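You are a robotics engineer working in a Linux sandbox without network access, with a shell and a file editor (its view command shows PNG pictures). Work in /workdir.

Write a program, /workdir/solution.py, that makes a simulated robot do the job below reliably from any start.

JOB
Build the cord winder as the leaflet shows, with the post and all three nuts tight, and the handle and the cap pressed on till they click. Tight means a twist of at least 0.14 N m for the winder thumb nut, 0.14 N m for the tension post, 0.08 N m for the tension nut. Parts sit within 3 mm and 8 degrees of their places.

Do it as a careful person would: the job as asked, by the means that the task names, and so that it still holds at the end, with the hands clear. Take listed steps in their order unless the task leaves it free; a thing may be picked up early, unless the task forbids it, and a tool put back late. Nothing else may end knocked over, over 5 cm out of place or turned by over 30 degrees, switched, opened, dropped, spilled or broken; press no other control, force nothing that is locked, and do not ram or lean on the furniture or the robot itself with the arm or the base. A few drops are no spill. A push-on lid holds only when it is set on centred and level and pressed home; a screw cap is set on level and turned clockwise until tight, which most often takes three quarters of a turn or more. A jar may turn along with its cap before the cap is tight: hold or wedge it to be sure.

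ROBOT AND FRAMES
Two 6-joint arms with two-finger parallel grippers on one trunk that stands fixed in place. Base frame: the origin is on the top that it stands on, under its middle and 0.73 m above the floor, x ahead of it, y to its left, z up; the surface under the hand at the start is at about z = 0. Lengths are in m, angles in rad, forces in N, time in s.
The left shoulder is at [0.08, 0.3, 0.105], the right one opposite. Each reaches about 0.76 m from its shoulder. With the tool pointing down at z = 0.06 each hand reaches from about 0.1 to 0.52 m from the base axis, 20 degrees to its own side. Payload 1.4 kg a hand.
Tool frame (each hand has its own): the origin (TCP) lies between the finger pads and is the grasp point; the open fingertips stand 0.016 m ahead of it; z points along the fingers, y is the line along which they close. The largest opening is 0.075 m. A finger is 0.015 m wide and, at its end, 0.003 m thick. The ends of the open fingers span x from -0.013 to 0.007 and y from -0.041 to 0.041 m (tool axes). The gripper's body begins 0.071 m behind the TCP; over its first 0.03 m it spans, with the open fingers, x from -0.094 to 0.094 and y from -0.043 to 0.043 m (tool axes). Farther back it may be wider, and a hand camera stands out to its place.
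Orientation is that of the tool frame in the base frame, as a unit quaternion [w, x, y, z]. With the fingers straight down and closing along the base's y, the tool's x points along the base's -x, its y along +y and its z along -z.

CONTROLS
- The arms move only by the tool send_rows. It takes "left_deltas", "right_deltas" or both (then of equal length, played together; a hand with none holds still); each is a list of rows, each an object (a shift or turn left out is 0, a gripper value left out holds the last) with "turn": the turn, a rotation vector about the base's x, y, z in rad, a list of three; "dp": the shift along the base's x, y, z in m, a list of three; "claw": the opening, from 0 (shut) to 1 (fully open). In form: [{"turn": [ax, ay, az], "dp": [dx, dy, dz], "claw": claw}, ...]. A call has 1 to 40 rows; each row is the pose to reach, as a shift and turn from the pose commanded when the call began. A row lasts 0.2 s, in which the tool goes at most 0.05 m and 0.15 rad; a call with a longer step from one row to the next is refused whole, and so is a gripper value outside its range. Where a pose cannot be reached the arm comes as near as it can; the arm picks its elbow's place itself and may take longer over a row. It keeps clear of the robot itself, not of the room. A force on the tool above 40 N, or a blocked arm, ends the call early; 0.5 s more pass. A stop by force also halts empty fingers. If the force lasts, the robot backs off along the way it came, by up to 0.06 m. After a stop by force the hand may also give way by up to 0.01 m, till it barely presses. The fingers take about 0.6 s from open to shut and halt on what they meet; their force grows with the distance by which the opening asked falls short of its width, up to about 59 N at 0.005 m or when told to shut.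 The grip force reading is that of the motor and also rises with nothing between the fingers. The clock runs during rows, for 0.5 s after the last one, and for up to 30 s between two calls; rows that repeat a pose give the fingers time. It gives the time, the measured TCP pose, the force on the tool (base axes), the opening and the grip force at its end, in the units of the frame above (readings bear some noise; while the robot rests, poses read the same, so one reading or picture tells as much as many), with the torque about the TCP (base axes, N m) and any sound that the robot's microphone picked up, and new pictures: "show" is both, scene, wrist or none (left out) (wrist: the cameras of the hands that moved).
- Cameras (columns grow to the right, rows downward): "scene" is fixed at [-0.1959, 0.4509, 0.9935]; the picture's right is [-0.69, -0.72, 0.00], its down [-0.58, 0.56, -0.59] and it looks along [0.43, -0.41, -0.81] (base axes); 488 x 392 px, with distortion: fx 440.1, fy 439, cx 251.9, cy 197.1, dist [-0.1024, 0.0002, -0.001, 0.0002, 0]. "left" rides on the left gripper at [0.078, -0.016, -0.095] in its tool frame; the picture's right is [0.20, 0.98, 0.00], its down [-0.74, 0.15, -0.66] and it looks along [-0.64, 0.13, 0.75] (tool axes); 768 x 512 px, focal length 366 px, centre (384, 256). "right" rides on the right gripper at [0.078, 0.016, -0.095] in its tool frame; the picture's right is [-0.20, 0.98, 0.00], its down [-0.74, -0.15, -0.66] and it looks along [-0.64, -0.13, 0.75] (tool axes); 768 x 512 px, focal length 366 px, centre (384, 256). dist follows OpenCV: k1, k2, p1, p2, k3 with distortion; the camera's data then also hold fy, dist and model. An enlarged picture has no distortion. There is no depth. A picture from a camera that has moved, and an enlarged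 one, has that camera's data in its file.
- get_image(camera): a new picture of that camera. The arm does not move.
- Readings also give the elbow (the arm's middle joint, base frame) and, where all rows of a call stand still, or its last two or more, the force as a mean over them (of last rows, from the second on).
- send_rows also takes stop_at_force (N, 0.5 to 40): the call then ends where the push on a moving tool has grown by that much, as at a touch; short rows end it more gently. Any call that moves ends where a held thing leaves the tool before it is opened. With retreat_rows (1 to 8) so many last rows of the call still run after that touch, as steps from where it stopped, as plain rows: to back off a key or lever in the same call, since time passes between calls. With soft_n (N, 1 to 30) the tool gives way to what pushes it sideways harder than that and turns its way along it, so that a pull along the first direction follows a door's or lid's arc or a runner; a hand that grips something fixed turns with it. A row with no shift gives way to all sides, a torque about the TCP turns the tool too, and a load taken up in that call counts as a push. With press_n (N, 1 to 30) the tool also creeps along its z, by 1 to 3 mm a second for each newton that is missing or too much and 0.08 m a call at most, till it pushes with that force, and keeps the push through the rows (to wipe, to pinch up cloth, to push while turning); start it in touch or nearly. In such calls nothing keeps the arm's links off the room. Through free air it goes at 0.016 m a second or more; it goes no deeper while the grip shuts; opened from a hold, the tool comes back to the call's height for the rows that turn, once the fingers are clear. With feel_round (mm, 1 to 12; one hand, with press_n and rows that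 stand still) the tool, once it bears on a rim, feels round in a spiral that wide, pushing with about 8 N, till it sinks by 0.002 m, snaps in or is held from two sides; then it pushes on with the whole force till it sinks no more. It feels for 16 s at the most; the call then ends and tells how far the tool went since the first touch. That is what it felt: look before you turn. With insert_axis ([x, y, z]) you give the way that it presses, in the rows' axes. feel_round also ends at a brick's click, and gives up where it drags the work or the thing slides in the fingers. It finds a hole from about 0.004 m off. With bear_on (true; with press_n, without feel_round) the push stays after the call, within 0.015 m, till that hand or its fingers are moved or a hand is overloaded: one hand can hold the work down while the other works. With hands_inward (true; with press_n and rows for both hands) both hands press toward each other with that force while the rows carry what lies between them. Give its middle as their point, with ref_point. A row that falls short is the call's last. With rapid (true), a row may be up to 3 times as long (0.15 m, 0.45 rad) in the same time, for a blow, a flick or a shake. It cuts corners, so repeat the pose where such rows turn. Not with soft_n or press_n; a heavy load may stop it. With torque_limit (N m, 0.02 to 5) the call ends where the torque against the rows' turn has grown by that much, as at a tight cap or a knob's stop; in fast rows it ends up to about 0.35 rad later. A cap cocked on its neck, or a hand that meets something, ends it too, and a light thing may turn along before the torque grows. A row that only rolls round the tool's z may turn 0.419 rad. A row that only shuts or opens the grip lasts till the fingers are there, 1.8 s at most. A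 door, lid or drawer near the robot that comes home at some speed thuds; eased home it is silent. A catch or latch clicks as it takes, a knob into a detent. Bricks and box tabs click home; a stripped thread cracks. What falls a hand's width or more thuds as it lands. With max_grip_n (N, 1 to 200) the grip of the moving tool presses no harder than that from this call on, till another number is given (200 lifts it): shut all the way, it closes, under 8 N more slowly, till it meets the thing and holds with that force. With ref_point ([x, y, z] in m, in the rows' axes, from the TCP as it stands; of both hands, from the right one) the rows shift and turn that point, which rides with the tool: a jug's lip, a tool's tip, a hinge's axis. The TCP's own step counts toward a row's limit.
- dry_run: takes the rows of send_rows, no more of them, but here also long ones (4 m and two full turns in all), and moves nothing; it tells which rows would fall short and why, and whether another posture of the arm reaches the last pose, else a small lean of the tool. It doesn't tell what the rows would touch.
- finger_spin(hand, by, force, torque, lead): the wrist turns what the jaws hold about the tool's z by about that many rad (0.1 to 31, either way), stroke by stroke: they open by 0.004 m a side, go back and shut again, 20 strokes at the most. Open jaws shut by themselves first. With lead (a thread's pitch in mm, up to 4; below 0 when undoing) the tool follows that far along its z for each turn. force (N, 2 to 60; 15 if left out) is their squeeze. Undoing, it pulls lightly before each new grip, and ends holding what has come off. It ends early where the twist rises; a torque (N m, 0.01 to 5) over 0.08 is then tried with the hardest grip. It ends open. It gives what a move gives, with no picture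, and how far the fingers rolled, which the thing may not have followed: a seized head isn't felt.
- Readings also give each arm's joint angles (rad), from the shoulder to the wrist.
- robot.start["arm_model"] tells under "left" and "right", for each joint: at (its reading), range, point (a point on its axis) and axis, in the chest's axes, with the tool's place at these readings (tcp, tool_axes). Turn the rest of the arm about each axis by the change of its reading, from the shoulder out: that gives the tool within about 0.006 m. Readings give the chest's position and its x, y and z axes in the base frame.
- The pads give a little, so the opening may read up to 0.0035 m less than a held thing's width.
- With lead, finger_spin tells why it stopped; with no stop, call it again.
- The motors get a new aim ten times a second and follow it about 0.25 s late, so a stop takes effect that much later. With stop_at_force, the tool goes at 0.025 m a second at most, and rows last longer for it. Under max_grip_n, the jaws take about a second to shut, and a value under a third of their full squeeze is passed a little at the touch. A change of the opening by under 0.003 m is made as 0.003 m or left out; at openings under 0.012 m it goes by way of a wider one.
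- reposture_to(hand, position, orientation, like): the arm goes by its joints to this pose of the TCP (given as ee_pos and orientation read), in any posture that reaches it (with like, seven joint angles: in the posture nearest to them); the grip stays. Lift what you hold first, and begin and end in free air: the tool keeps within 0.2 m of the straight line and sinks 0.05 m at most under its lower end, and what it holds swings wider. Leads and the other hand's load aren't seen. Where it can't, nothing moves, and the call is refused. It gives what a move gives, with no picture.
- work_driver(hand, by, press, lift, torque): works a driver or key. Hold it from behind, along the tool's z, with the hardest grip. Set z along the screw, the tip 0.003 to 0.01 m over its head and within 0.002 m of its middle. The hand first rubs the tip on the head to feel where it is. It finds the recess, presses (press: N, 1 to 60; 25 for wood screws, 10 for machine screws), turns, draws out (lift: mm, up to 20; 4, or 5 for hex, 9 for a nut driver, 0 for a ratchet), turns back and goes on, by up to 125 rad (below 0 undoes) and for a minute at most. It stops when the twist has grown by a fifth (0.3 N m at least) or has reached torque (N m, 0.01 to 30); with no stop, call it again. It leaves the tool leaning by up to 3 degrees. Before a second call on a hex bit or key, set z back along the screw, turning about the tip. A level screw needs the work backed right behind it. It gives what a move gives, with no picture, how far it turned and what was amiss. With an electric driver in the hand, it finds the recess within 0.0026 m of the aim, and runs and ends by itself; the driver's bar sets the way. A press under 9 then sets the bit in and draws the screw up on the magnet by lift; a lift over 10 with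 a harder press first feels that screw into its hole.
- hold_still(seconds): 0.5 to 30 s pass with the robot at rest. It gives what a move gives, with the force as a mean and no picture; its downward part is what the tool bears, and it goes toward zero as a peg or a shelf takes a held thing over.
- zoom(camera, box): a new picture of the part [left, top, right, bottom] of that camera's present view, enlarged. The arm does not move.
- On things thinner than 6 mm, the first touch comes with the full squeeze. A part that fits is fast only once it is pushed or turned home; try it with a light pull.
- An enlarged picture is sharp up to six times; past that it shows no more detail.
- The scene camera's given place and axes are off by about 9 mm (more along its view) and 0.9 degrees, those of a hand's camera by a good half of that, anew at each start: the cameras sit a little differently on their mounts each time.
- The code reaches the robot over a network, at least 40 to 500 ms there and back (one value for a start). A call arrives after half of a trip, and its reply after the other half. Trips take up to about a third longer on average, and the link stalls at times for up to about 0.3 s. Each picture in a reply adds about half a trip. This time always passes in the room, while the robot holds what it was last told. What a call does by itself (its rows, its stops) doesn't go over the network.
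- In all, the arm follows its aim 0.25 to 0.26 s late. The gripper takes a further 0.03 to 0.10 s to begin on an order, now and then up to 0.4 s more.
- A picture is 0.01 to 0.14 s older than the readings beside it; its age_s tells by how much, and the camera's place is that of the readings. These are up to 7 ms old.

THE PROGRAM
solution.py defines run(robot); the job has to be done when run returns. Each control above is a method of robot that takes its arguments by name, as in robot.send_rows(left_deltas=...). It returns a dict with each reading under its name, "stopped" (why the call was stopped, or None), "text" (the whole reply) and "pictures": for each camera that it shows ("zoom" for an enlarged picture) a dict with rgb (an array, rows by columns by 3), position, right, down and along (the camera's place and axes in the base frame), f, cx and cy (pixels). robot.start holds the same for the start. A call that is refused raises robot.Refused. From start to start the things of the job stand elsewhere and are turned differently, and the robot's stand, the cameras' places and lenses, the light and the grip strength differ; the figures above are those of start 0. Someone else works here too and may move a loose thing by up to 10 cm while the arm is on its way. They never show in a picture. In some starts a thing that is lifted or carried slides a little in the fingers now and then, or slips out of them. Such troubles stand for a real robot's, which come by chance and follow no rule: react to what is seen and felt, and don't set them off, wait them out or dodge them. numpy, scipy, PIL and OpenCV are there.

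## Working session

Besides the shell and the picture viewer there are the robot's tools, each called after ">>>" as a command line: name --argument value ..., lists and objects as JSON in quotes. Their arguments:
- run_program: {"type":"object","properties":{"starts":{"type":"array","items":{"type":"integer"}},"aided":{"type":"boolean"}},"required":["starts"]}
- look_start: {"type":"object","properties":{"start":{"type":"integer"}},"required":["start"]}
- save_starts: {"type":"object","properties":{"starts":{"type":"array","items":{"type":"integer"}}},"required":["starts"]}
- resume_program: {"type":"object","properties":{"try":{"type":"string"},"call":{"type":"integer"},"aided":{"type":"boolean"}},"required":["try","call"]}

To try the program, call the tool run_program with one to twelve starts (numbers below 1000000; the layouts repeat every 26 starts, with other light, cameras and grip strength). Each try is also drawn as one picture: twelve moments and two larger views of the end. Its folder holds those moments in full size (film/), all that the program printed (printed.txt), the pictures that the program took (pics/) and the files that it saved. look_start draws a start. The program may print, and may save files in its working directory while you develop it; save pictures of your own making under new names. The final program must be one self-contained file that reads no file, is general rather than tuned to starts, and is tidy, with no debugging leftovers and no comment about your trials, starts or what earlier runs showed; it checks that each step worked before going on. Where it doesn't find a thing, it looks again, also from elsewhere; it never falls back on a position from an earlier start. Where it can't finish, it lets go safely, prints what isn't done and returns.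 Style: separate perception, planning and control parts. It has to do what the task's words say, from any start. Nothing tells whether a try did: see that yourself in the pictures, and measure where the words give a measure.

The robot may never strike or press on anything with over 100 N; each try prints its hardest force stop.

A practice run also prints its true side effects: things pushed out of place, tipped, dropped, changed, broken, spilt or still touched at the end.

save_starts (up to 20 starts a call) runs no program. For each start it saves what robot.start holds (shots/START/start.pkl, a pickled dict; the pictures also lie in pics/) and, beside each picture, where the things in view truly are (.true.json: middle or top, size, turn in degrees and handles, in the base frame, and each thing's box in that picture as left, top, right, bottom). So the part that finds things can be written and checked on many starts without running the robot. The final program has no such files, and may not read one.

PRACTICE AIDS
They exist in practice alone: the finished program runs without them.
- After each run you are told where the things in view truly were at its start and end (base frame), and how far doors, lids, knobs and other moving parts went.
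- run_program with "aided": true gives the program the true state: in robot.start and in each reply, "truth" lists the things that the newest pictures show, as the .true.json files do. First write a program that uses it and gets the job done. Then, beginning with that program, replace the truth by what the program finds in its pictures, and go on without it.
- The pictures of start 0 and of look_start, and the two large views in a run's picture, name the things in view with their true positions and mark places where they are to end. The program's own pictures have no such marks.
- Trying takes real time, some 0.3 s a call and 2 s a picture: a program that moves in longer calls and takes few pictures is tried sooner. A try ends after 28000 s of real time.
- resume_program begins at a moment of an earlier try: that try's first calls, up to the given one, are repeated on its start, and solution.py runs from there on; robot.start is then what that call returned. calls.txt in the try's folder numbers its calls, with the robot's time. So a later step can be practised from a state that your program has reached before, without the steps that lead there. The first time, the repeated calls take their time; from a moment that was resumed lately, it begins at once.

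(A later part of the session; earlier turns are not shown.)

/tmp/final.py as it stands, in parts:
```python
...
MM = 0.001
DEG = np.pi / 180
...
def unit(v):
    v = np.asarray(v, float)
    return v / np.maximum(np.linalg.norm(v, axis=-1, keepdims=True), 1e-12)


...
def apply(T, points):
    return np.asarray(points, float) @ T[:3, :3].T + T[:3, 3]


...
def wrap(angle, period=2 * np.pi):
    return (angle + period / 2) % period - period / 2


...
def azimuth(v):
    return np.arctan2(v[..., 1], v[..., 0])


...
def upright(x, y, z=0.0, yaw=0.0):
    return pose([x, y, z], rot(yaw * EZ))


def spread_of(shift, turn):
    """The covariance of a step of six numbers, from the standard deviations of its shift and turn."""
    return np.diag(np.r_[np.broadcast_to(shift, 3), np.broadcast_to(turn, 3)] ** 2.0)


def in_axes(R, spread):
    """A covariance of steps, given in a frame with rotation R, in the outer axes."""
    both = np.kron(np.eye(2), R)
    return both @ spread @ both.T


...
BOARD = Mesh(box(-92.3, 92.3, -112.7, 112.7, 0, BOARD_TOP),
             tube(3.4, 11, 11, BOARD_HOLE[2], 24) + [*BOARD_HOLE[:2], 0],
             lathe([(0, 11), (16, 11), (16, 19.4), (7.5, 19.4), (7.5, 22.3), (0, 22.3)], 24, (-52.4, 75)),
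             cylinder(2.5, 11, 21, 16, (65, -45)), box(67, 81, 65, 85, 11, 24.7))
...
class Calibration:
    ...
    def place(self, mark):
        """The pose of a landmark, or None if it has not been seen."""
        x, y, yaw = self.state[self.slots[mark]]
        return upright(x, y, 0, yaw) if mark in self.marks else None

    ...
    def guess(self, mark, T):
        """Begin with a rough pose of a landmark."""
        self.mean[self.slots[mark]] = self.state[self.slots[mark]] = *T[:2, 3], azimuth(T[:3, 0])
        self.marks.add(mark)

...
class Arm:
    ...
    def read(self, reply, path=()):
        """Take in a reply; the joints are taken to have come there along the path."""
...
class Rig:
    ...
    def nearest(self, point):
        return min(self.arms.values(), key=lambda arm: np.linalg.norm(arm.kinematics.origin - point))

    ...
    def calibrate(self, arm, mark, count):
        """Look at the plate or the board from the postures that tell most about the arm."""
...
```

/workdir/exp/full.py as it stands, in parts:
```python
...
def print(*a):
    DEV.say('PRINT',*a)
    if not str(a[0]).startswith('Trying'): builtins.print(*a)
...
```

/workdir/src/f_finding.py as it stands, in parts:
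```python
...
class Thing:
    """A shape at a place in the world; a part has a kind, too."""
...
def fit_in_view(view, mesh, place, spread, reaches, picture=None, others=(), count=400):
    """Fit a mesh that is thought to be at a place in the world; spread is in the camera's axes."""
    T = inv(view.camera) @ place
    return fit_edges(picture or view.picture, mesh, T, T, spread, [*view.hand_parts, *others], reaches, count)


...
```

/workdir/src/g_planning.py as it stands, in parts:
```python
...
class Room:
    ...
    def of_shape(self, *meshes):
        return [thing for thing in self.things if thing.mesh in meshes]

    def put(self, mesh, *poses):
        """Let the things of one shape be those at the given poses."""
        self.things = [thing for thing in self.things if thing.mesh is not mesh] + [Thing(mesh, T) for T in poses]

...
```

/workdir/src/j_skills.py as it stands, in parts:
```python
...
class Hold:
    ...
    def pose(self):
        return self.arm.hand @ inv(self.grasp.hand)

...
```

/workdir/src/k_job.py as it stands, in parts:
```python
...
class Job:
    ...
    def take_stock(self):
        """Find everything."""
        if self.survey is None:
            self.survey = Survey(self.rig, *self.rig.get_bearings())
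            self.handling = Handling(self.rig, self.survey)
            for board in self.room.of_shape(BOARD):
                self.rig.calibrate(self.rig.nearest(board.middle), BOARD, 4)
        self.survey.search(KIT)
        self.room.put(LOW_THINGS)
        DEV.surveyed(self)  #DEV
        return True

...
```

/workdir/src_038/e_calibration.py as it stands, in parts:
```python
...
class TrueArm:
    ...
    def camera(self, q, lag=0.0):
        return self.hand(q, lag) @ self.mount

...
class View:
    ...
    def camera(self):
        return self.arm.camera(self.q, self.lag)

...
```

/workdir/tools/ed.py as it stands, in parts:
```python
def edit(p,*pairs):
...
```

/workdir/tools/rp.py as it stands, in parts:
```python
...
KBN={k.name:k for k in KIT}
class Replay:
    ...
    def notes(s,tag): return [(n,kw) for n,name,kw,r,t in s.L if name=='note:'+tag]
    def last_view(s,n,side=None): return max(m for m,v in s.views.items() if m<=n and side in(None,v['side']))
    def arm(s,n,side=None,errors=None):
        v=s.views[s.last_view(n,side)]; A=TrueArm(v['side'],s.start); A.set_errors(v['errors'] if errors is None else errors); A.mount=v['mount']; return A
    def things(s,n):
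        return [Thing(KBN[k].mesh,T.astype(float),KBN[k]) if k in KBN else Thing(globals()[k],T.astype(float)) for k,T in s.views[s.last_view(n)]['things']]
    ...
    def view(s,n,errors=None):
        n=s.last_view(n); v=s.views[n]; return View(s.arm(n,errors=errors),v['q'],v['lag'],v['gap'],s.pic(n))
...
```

View /tmp/sh.png

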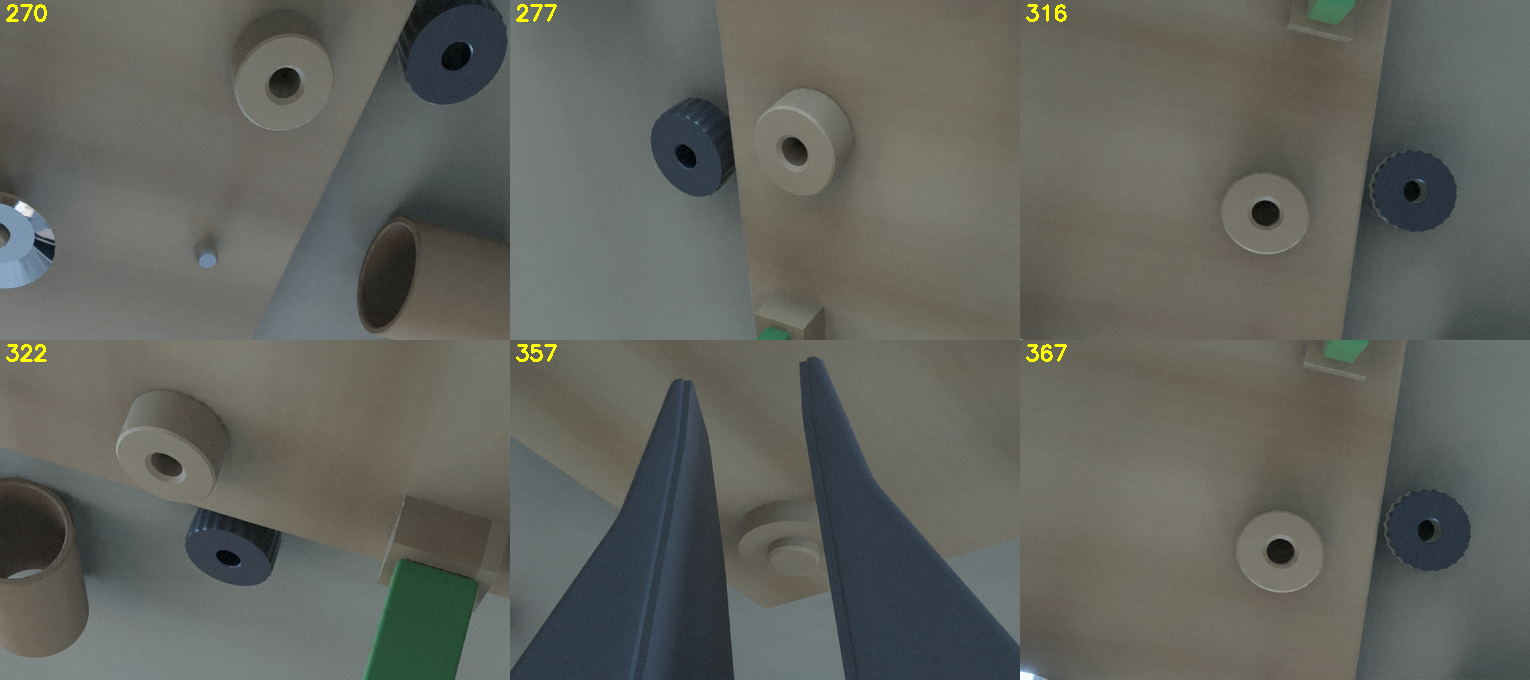

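```bash
cd /workdir; cat > /tmp/kb.py <<'E'
exec(open('/workdir/tools/rp.py').read())
import os,re
K=np.array([[67.5,12.8,20],[-52.4,75,20],[74,75,20]])*MM
for run in sorted(os.listdir('/workdir/runs')):
    if not run[:3].isdigit() or not 25<=int(run[:3])<=38 or not os.path.exists('/workdir/runs/'+run+'/log.pkl'): continue
    R=Replay(run); acc={int(l.split()[0]) for l in open(R.run+'/log.txt') if '  found crank handle' in l or '  found reel core' in l}
    for n,kw in R.notes('found'):
        if kw['kind'] in('crank handle','reel core') and n in acc:
            b=[t for t in R.things(n) if t.mesh is BOARD]
            if not b: continue
            v=R.views[R.last_view(n)]; A=R.arm(n,errors=kw['errors']); eye=(kw['pose']@inv(kw['fit'][0]))[:3,3]
            p=Thing(KBN[kw['kind']].mesh,kw['pose'],KBN[kw['kind']])
            d=np.linalg.norm(np.cross(apply(b[0].pose,K)-eye,unit(p.middle-eye)),axis=1)
            if d.min()<30*MM:
                tr=[np.linalg.norm(t['centre']-p.middle)*1e3 for t in R.calls[n][2].get('truth',[]) if t['name']==kw['kind']]
                print(run,n,kw['kind'][-4:],d.argmin(),'%.0f'%(d.min()*1e3),'sup %.2f'%kw['fit'][1],'REAL' if tr and tr[0]<30 else 'ghost')
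E
python /tmp/kb.py
```

```text
026_start117 93 core 2 29 sup 0.70 REAL
035_start221 92 core 2 28 sup 0.69 REAL
```

```bash
cd /workdir; cat > /tmp/bd.py <<'E'
exec(open('/workdir/tools/rp.py').read())
import os
N=0
for run in sorted(os.listdir('/workdir/runs')):
    if not run[:3].isdigit() or not 25<=int(run[:3]) or not os.path.exists('/workdir/runs/'+run+'/log.pkl'): continue
    R=Replay(run); n=max(R.views); N+=1
    tr=[t for c in R.calls.values() if isinstance(c[2],dict) for t in c[2].get('truth',[]) if 'board' in t['name']]
    b=[t for t in R.things(n) if t.mesh is BOARD]
    if not tr: continue
    if not b: print(run,'no board'); continue
    e=wrap(azimuth(b[0].pose[:3,0])-tr[-1]['yaw']*DEG)/DEG; d=(b[0].pose[:2,3]-tr[-1]['centre'][:2])*1e3
    if abs(e)>4 or np.linalg.norm(d)>25 or '243' in run: print(run,round(e),d)
print(N)
E
python /tmp/bd.py; sed -n 78,113p src/f_finding.py; sed -n '/    def sight_marks/,/    def look_at/p' src/i_rig.py | head -60
```

```text
025_start102 -27 [  39.6 -140.6]
025_start93 3 [26.  12.4]
027_start142 -3 [-28.5 -18.7]


def sight_mark(calibration, view, mark, things=()):
    """Improve the calibration with the edges of the plate or the board in a view. Tells whether they were found."""
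    place, back = calibration.place(mark), inv(view.camera)
    doubt = None if place is None else calibration.doubt(view, place[:3, 3], mark)
    if mark is PLATE and (doubt is None or np.trace(doubt[:3, :3]) > (9 * MM) ** 2):
        fit = find_plate(view)
        if fit is not None and place is not None:
            miss = difference(fit.pose, back @ place)
            fit = fit if miss @ np.linalg.solve(doubt + spread_of(4 * MM, DEG), miss) < 40 else None
    else:
        pixels = 3 * np.sqrt(np.trace(doubt[:2, :2])) * view.picture.f / np.linalg.norm(place[:3, 3] - view.camera[:3, 3])
        reaches = np.geomspace(np.clip(pixels, 6, 24), 2, 6)
        others = [(thing.mesh, back @ thing.pose) for thing in things if np.linalg.norm(thing.middle - place[:3, 3]) < 0.22]
        fit = fit_in_view(view, mark, place, 9 * doubt, reaches, others=others, count=800)
    DEV.say('  board sup %.2f vis %.2f' % (fit.support, fit.visible), mark is PLATE, difference(view.camera @ fit.pose, place) * DEV.U6) if fit and place is not None else 0  #DEV
    if fit is None or fit.support < 0.5 or fit.visible < 0.15:
        return False
    calibration.add(view, fit, mark)
    return True


def find_board(views):
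    """The board's pose, or None."""
    best, most = None, 0.0
    for score, place in outline_search(views, box_sides(92.3, 112.7), [0, 1, 1], BOARD_TOP * MM, np.arange(0, 180, 4) * DEG, 3):
        for view in sorted(views, key=lambda view: np.linalg.norm(view.pixels(place[:3, 3]) - view.picture.centre))[:3]:
            spread = in_axes(view.camera[:3, :3].T, spread_of([10 * MM, 10 * MM, 3 * MM], [0.5 * DEG, 0.5 * DEG, 4 * DEG]))
            fits = [fit_in_view(view, BOARD, place @ upright(0, 0, 0, turn), spread, (12, 8, 5, 3, 2, 2), count=600)
                    for turn in (0, np.pi)]
            fit = max(fits, key=lambda fit: fit.support)
            if score > 0.15 and fit.support > 0.4 and fit.visible > 0.6 and fit.support * fit.visible > most:
                best, most = view.camera @ fit.pose, fit.support * fit.visible
    return None if best is None else upright(*best[:2, 3], 0, azimuth(best[:3, 0]))

    def sight_marks(self, view):
        """Improve the calibration with what a view shows of the plate and the board."""
        for mark in (PLATE, BOARD)[:len(self.calibration.marks)]:
            sight_mark(self.calibration, view, mark, [thing for thing in self.room.things if thing.kind])
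            self.room.put(mark, self.calibration.place(mark))

    def height_doubt(self, view, point):
        """How far off the view may be in the height of a point."""
        up = view.camera[2, :3]
        return 1.5 * np.sqrt(up @ self.calibration.doubt(view, point)[:3, :3] @ up) + 0.5 * MM

    def misplacement(self, view, load=()):
        """The motion that takes things on the plate from where they are to where this view shows them."""
        plate, back = self.calibration.plate, inv(view.camera)
        near = [thing for thing in (*self.room.things, *load) if thing.kind and np.linalg.norm(thing.middle - plate[:3, 3]) < 0.22]
        fit = fit_in_view(view, PLATE, plate, 9 * self.calibration.doubt(view, plate[:3, 3]), (7, 5, 3, 2, 2),
                          others=[(thing.mesh, back @ thing.pose) for thing in near], count=1000)
        if fit.support < 0.4:
            return np.eye(4)
        self.calibration.add(view, fit, PLATE)
        return view.camera @ fit.pose @ inv(plate)Traceback (most recent call last):
  File "/tmp/bd.py", line 6, in <module>
    R=Replay(run); n=max(R.views); N+=1
                     ~~~^^^^^^^^^
ValueError: max() iterable argument is empty
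```

```bash
cd /workdir; sed -i 's/R=Replay(run); n=max(R.views); N+=1/R=Replay(run); N+=1\n    if not R.views: continue\n    n=max(R.views)/; s/not 25<=/not 29<=/' /tmp/bd.py; python /tmp/bd.py; grep -c "board sup" runs/038_start243/log.txt; head -40 runs/038_start243/log.txt | cut -c1-150
```

```text
033_start197 3 [25.7 10.5]
034_start194 -3 [-26.7 -16. ]
035_start220 -3 [-26.9 -16.1]
037_start243 -179 [9.9 2.3]
038_start243 -179 [10.3  2.7]
038_start246 -3 [-28.3 -18.7]
038_start249 3 [26.5 11.3]
041_start243 -179 [9.8 2.5]
042_start243 -179 [9.8 2.1]
76
355
  14   board sup 0.69 vis 0.91 True [-2.1 -2.1 -4.3 -0.8  1.8  0.3]
  14   board sup 0.73 vis 0.95 True [ 0.5 -2.3  2.9 -0.6 -0.  -0.3]
  14   board sup 0.82 vis 0.03 True [-2.5 -0.5 -0.5 -0.1  0.3  0.1]
  14   board sup 0.82 vis 0.03 True [-2.5 -0.5 -0.5 -0.1  0.3  0.1]
  16   board sup 0.69 vis 0.95 True [-2.4 -0.7 -1.5 -0.7  0.  -0.5]
  19   board sup 0.75 vis 0.97 True [ 0.1  4.6  1.   0.2  0.3 -0. ]
  22   board sup 0.70 vis 1.00 True [ 1.7 -1.5  2.  -0.4 -0.1  0.2]
  24   board sup 0.70 vis 1.00 True [-0.9  1.  -1.4  0.1 -0.3 -0.1]
  26   board sup 0.63 vis 0.84 True [-1.2 -0.1 -0.7 -0.2  0.   0.3]
  28   board sup 0.66 vis 1.00 True [-0.47 -0.08  0.26 -0.01 -0.11  0.  ]
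  37   board sup 0.62 vis 0.79 True [ 2.5  3.9 -2.3  0.1 -0.1  2.1]
  37   board sup 0.66 vis 0.85 True [11.3 -4.7  1.   0.4 -1.4  0.2]
  37   board sup 0.73 vis 0.49 True [ 7.5 -0.4  9.1 -0.5 -1.1  0.4]
  37   board sup 0.00 vis 0.00 True [ 0. -0.  0. -0. -0. -0.]
  37   board sup 0.00 vis 0.00 True [ 0. -0.  0. -0. -0. -0.]
  39   board sup 0.73 vis 0.89 True [-1.  -2.2  2.8 -0.3  0.4 -0.1]
  42   board sup 0.69 vis 0.89 True [-4.2 -2.7 -0.3  0.1 -0.3  0. ]
  44   board sup 0.68 vis 1.00 True [-0.2 -2.9  0.2 -0.7  0.7  0.1]
  47   board sup 0.65 vis 1.00 True [ 3.1  1.   1.9  0.1 -0.2  0.2]
  50   board sup 0.64 vis 1.00 True [ 0.7  2.   0.5  0.3 -0.   0.1]
  52   board sup 0.72 vis 0.89 True [-0.76 -0.31  0.04  0.03  0.06 -0.1 ]
  55   board sup 0.00 vis 0.00 True [-0.  0.  0.  0.  0. -0.]
  55   board sup 0.54 vis 0.83 False [-1.3  1.5  0.4 -0.1 -0.  -0.1]
  57   board sup 0.00 vis 0.00 True [ 0.  0. -0.  0. -0. -0.]
  57   board sup 0.62 vis 1.00 False [ 2.6 -1.1 -0.2  0.   0.1  0.1]
  60   board sup 0.72 vis 0.94 True [-0.12  0.63  0.35  0.05 -0.13  0.03]
  60   board sup 0.66 vis 0.71 False [-0.3  1.2  0.6 -0.1  0.   0.1]
  64   board sup 0.00 vis 0.00 True [ 0.  0. -0.  0. -0. -0.]
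  64   board sup 0.61 vis 1.00 False [-1.   0.9 -0.5  0.2  0.1  0. ]
  64  search 0 ['pinion', 'handle', 'gear', 'core', 'nut', 'disc', 'nut', 'guide', 'cap', 'wheel', 'flange', 'post', 'spring', 'flange'] interest 420.
  67   board sup 0.77 vis 0.93 True [-0.01 -0.2   0.21 -0.01 -0.15  0.06]
  67   board sup 0.52 vis 0.62 False [ 0.32 -0.38  0.29 -0.11  0.02  0.01]
  68   found tension post [ 359.4 -125.9    9. ] tilt 90 sup 0.73 vis 1.00 [0.9 1.  0. ] rest
  69   found thumb nut [350.1 -86.5   6.9] tilt 0 sup 0.67 vis 1.00 [0.86 0.89 0.01] rest
  70   found tension disc [ 215.4 -444.9   25.4] tilt 180 sup 0.68 vis 1.00 [0.77 1.   0.  ] rest
  71   found tension disc [ 220.1 -380.3   22. ] tilt 0 sup 0.55 vis 1.00 [0.72 0.97 0.  ] rest
  72   found tension nut [ 285.5 -142.3   20.2] tilt 0 sup 0.62 vis 1.00 [0.74 1.   0.  ] rest
  73   riddle [ 179.9 -256.2    8.2] ['nut', 'flange'] 263
  74   riddle [ 272.6 -500.6   14.9] ['handle', 'core'] 98
  75   riddle [ 339.9 -376.6   13.9] ['handle'] 82
```

```bash
cd /workdir; sed -n '/^class Calibration/,/    def solve/p' src/e_calibration.py | head -70; sed -n '/    def get_bearings/,/    def sight_marks/p' src/i_rig.py; cat > /tmp/bd2.py <<'E'
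exec(open('/workdir/tools/rp.py').read())
for run in sys.argv[1:]:
    R=Replay(run); out=[]
    n0=min(n for n in R.views if any(t.mesh is BOARD for t in R.things(n)))
    for n in [n for n in sorted(R.views) if n<100]:
        b=[t for t in R.things(max(n,n0)) if t.mesh is BOARD][0]; view=R.view(n)
        spread = in_axes(view.camera[:3, :3].T, spread_of([10 * MM, 10 * MM, 3 * MM], [0.5 * DEG, 0.5 * DEG, 4 * DEG]))
        f=[fit_in_view(view, BOARD, b.pose @ upright(0, 0, 0, turn), spread, (12, 8, 5, 3, 2, 2), count=600) for turn in (0, np.pi)]
        if f[0].visible>0.3: out.append('%d%s:%.2f/%.2f v%.1f d%.2f'%(n,'*'*(n<n0),f[0].support,f[1].support,f[0].visible,np.linalg.norm(f[0].pose[:3,3])))
    print(run,' '.join(out))
E
python /tmp/bd2.py 038_start243 038_start242 038_start245 038_start246
```

```text
class Calibration:
    """Both arms' errors and the places of two landmarks, the plate and the board, from sightings of these."""

    JOINT_NOISE, STEP_NOISE, BOARD_DRIFT = 1.2e-3, spread_of(0.25 * MM, 1e-3), np.diag([0.2 * MM, 0.2 * MM, 1e-3]) ** 2

    def __init__(self, start):
        self.arms = {side: TrueArm(side, start) for side in ("right", "left")}
        count = len(TrueArm.SPREAD)
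        self.slots = {PLATE: slice(0, 3), BOARD: slice(3, 6), "right": slice(6, 6 + count), "left": slice(6 + count, None)}
        self.covariance = np.diag(np.r_[1.0, 1.0, 1.0, 15 * MM, 15 * MM, 3 * DEG, TrueArm.SPREAD, TrueArm.SPREAD] ** 2)
        self.state, self.firmness = np.zeros(len(self.covariance)), np.linalg.inv(self.covariance)
        self.mean, self.marks, self.sightings, self.anchored = self.state.copy(), set(), [], False

    def place(self, mark):
        """The pose of a landmark, or None if it has not been seen."""
        x, y, yaw = self.state[self.slots[mark]]
        return upright(x, y, 0, yaw) if mark in self.marks else None

    @property
    def plate(self):
        return self.place(PLATE)

    def guess(self, mark, T):
        """Begin with a rough pose of a landmark."""
        self.mean[self.slots[mark]] = self.state[self.slots[mark]] = *T[:2, 3], azimuth(T[:3, 0])
        self.marks.add(mark)

    def add(self, view, fit, mark):
        """Take in a sighting of a landmark."""
        if mark not in self.marks:
            self.guess(mark, view.camera @ fit.pose)
        self.sightings.append((view.side, view.q, view.lag, fit, mark))
        for _ in range(2):
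            self.improve()
        if self.anchored:
            self.anchor()

    def anchor(self):
        """Fix the plate's place, so that the world's frame stays as it is, and sum up the sightings so far."""
        self.covariance[self.slots[BOARD], self.slots[BOARD]] += self.BOARD_DRIFT
        self.firmness = np.linalg.inv(self.covariance)
        self.firmness[:3, :3] += np.eye(3) * (not self.anchored) * 1e10
        self.covariance, self.mean = np.linalg.inv(self.firmness), self.state.copy()
        self.sightings, self.anchored = [], True

    def improve(self):
        normal, pull = self.firmness.copy(), self.firmness @ (self.mean - self.state)
        for side, q, lag, fit, mark in self.sightings:
            camera = self.arms[side].camera(q, lag)
            seen = camera @ fit.pose
            J, noise = self.linearised(side, q, lag, seen[:3, 3], mark)
            information = in_axes(camera[:3, :3], fit.information)
            weight = np.linalg.solve(np.eye(6) + information @ noise, information)
            miss = difference(seen, self.place(mark))
            leeway = np.linalg.solve(np.eye(6) + weight @ J @ self.covariance @ J.T, weight)
            weight = weight / (1 + miss @ leeway @ miss / 30)
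            normal += J.T @ weight @ J
            pull -= J.T @ weight @ miss
        self.covariance = np.linalg.inv(normal)
        self.state = self.state + self.covariance @ pull
        for side, arm in self.arms.items():
            arm.set_errors(self.state[self.slots[side]])

    def linearised(self, side, q, lag, point, mark):
        """How a point seen by a hand moves against a landmark with the state, and what no state explains."""
        J = np.zeros((6, len(self.state)))
        J[:, self.slots[side]] = sensitivity = self.arms[side].sensitivity(q, lag, point)
        J[:, self.slots[mark]] = -carry(point - self.place(mark)[:3, 3])[:, [0, 1, 5]]
        return J, sensitivity[:, :6] @ sensitivity[:, :6].T * self.JOINT_NOISE ** 2 + self.STEP_NOISE

    def get_bearings(self):
        """Find the plate, the leaflet, the board and the arms' errors. Gives the leaflet's stand and the views."""
        views, stand = [], None
        for arm in self.arms.values():
            own = []
            for yaw in (0, 0.3, -0.3, 0.6):
                own += self.first_views(arm, yaw)
                arm.model.mount, support = fit_mount(own[-4:]) if own else (arm.model.mount, 0.0)
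                waiting = own if support > 0.35 else []
                for _ in range(2):
                    waiting = [view for view in waiting if not sight_mark(self.calibration, view, PLATE)]
                if stand is None and own:
                    stand = find_leaflet(views + own)
                    if stand is not None:
                        self.put_leaflet(stand)
                        self.room.put(TALL_THINGS, stand)
                        self.room.put(LOW_THINGS, np.eye(4))
                if support > 0.35 and stand is not None and self.calibration.plate is not None:
                    break
            else:
                raise Trouble(f"the {arm.side} camera does not show its fingers, the plate and the leaflet")
            self.room.put(PLATE, self.calibration.plate)
            views += own + self.calibrate(arm, PLATE, 6)
        self.calibration.anchor()
        stand = next(T for T in (find_leaflet(views[::2]), stand) if T is not None)
        self.put_leaflet(stand)
        self.room.put(PLATE, self.calibration.plate)
        self.room.put(TALL_THINGS)
        return stand, views

    def put_leaflet(self, stand):
        self.room.put(LEAFLET, stand @ LEAFLET_FACE)
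        self.room.put(BEHIND_LEAFLET, stand)

    def calibrate(self, arm, mark, count):
        """Look at the plate or the board from the postures that tell most about the arm."""
        postures, views = self.postures[arm.side], []
        low, high = mark.vertices.min(0), mark.vertices.max(0)
        outline = apply(self.calibration.place(mark), lattice(*np.linspace(0.93 * low[:2], 0.93 * high[:2], 4).T, [BOARD_TOP * MM]))
        quality = sharpness(self.last_view[arm.side], postures, outline)
        worth = np.sqrt(np.minimum(quality, 1.3).mean(1)) * ((quality > 0).mean(1) > 0.7)
        choice = np.argsort(-worth * np.random.default_rng(2).uniform(0.7, 1, len(worth)))[:min(300, (worth > 0).sum())]
        self.use(arm)
        choice = choice[self.body(arm).clearance(postures[choice]) > Body.MARGIN + 4 * MM][:80]
        for _ in range(min(count, len(choice))):
            choice = np.array(sorted(choice, key=lambda i: -worth[i] * self.calibration.gain(arm.side, postures[i], mark)))
            route = first_reachable(self.body(arm), arm.q, postures[choice])
            if route is None:
                break
            arm.move(route)
            choice = choice[np.abs(postures[choice] - route[-1]).max(1) > 0.01]
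            views.append(self.look(arm))
            self.sight_marks(views[-1])
        return views

    def look_at(self, point, radius, avoid=(), axis=None):
        """Bring a camera near a point, looking from none of the directions to avoid. Gives its arm and the view."""
        def remoteness(arm):
            distance = np.linalg.norm((arm.kinematics.origin - point)[:2])
            return max(distance, 0.45) - 0.01 * (arm is self.working) + 0.001 * distance

        for arm in sorted(self.arms.values(), key=remoteness):
            body = self.body(arm, self.NARROW)
            route = first_reachable(body, arm.q, viewing_postures(body, arm.q, point, radius, avoid, axis))
            if route:
                self.use(arm)
                arm.move(route, claw=self.NARROW)
                return arm, self.look(arm)
        raise OutOfSight("no camera can be brought near enough")

    def sight_marks(self, view):
038_start243 10*:0.29/0.30 v0.3 d0.35 12*:0.17/0.18 v0.6 d0.47 14*:0.09/0.12 v1.0 d0.46 33*:0.65/0.74 v0.8 d0.77 35*:0.17/0.16 v0.6 d0.77 42*:0.69/0.62 v0.4 d0.47 44*:0.42/0.49 v0.5 d0.56 47*:0.72/0.71 v0.7 d0.79 50*:0.62/0.68 v0.5 d0.77 52*:0.60/0.65 v0.7 d0.49 55:0.54/0.79 v0.8 d0.30 57:0.62/0.80 v1.0 d0.38 60:0.66/0.82 v0.7 d0.46 64:0.61/0.82 v1.0 d0.40 67:0.52/0.71 v0.6 d0.36 78:0.62/0.74 v0.9 d0.34 88:0.82/0.63 v0.3 d0.31 94:0.66/0.87 v0.6 d0.50
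038_start242 8*:0.46/0.36 v0.6 d0.46 10*:0.32/0.27 v0.8 d0.39 12*:0.76/0.65 v1.0 d0.41 16*:0.57/0.33 v0.4 d0.39 24*:0.50/0.37 v0.4 d0.52 33*:0.57/0.32 v0.6 d0.53 35*:0.14/0.15 v0.6 d0.58 37*:0.12/0.17 v0.6 d0.56 41*:0.34/0.33 v0.4 d0.42 46*:0.32/0.25 v0.4 d0.47 53*:0.42/0.34 v0.9 d0.61 56:0.83/0.57 v0.8 d0.26 58:0.68/0.60 v1.0 d0.48 62:0.76/0.61 v1.0 d0.52 65:0.58/0.41 v0.8 d0.28 67:0.78/0.63 v0.9 d0.33 89:0.77/0.66 v0.4 d0.36
038_start245 8*:0.07/0.07 v0.7 d0.57 10*:0.10/0.10 v1.0 d0.55 12*:0.60/0.48 v0.3 d0.49 14*:0.40/0.39 v0.9 d0.53 19*:0.38/0.48 v0.4 d0.55 24*:0.68/0.61 v0.5 d0.68 26*:0.59/0.50 v0.5 d0.32 29*:0.66/0.55 v1.0 d0.49 36*:0.12/0.11 v1.0 d0.70 38*:0.08/0.08 v0.6 d0.80 40*:0.30/0.26 v1.0 d0.53 43*:0.71/0.58 v1.0 d0.54 45*:0.64/0.62 v0.6 d0.43 48*:0.83/0.55 v0.5 d0.44 51*:0.65/0.52 v0.9 d0.52 54*:0.80/0.56 v0.7 d0.56 57:0.77/0.68 v0.9 d0.25 59:0.66/0.49 v0.7 d0.32 62:0.65/0.51 v0.9 d0.42 64:0.62/0.51 v1.0 d0.44 67:0.71/0.55 v0.9 d0.39 78:0.74/0.55 v0.8 d0.29 94:0.81/0.51 v0.5 d0.36
038_start246 14*:0.05/0.06 v0.9 d0.51 19*:0.48/0.25 v0.5 d0.34 30*:0.13/0.09 v0.5 d0.47 35*:0.16/0.16 v0.9 d0.90 37*:0.20/0.18 v0.8 d0.87 41*:0.08/0.07 v1.0 d0.53 44*:0.14/0.18 v0.5 d0.54 46*:0.18/0.14 v0.6 d0.61 48*:0.05/0.10 v0.5 d0.59 51*:0.71/0.85 v0.3 d0.59 53*:0.34/0.29 v0.7 d0.69 57:0.88/0.67 v0.9 d0.31 60:0.69/0.52 v0.9 d0.32 63:0.71/0.58 v1.0 d0.33 65:0.84/0.70 v0.9 d0.26 67:0.81/0.72 v0.8 d0.27 77:0.84/0.53 v0.6 d0.34 89:0.79/0.57 v0.3 d0.35 95:0.71/0.62 v0.6 d0.32
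```

```bash
cd /workdir; cat > /tmp/e.py <<'E'
exec(open('/workdir/tools/ed.py').read())
edit('f_finding.py',
('''def find_board(views):
''','''def board_fits(view, place):
    """The fits of the board near a pose and near the one half a turn from it."""
    spread = in_axes(view.camera[:3, :3].T, spread_of([10 * MM, 10 * MM, 3 * MM], [0.5 * DEG, 0.5 * DEG, 4 * DEG]))
    return [fit_in_view(view, BOARD, place @ upright(0, 0, 0, turn), spread, (12, 8, 5, 3, 2, 2), count=600) for turn in (0, np.pi)]


def board_right_way_round(views, place):
    """A pose of the board, turned by half a turn if the views then show its holders better."""
    leads = [(first.support - second.support) * first.visible for first, second in (board_fits(view, place) for view in views)]
    return place @ upright(0, 0, 0, np.pi * (sum(leads) < 0))


def find_board(views):
'''),
('''            spread = in_axes(view.camera[:3, :3].T, spread_of([10 * MM, 10 * MM, 3 * MM], [0.5 * DEG, 0.5 * DEG, 4 * DEG]))
            fits = [fit_in_view(view, BOARD, place @ upright(0, 0, 0, turn), spread, (12, 8, 5, 3, 2, 2), count=600)
                    for turn in (0, np.pi)]
            fit = max(fits, key=lambda fit: fit.support)
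''','''            fit = max(board_fits(view, place), key=lambda fit: fit.support)
'''))
edit('i_rig.py',
('''    def look_at(self, point''','''    def study_board(self):
        """Look closely at the board, if it has been seen, to learn just where and which way round it lies."""
        for board in self.room.of_shape(BOARD):
            views = self.calibrate(self.nearest(board.middle), BOARD, 4)
            self.calibration.guess(BOARD, board_right_way_round(views, self.calibration.place(BOARD)))
            self.room.put(BOARD, self.calibration.place(BOARD))

    def look_at(self, point'''))
edit('k_job.py',
('''            for board in self.room.of_shape(BOARD):
                self.rig.calibrate(self.rig.nearest(board.middle), BOARD, 4)
''','''            self.rig.study_board()
'''))
E
python /tmp/e.py; grep -n "def of_shape" -A3 src/g_planning.py; grep -n "def put" -A5 src/g_planning.py; python -c "exec(open('/workdir/solution.py').read())"; python tools/build.py /tmp/final.py; df -h /workdir | tail -1
```

```text
22:    def of_shape(self, *meshes):
23-        return [thing for thing in self.things if thing.mesh in meshes]
24-
25-    def put(self, mesh, *poses):
25:    def put(self, mesh, *poses):
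26-        """Let the things of one shape be those at the given poses."""
27-        self.things = [thing for thing in self.things if thing.mesh is not mesh] + [Thing(mesh, T) for T in poses]
28-
29-    def gaps(self, centres, radii, horizon):
30-        """The gap between each sphere and the nearest thing, as far as a horizon."""
unused arg hides eye
undefined set()
3711 lines; longest 120 over 130: 0 over 120: 0
/dev/vda        252G   20G   62G  25% /
```

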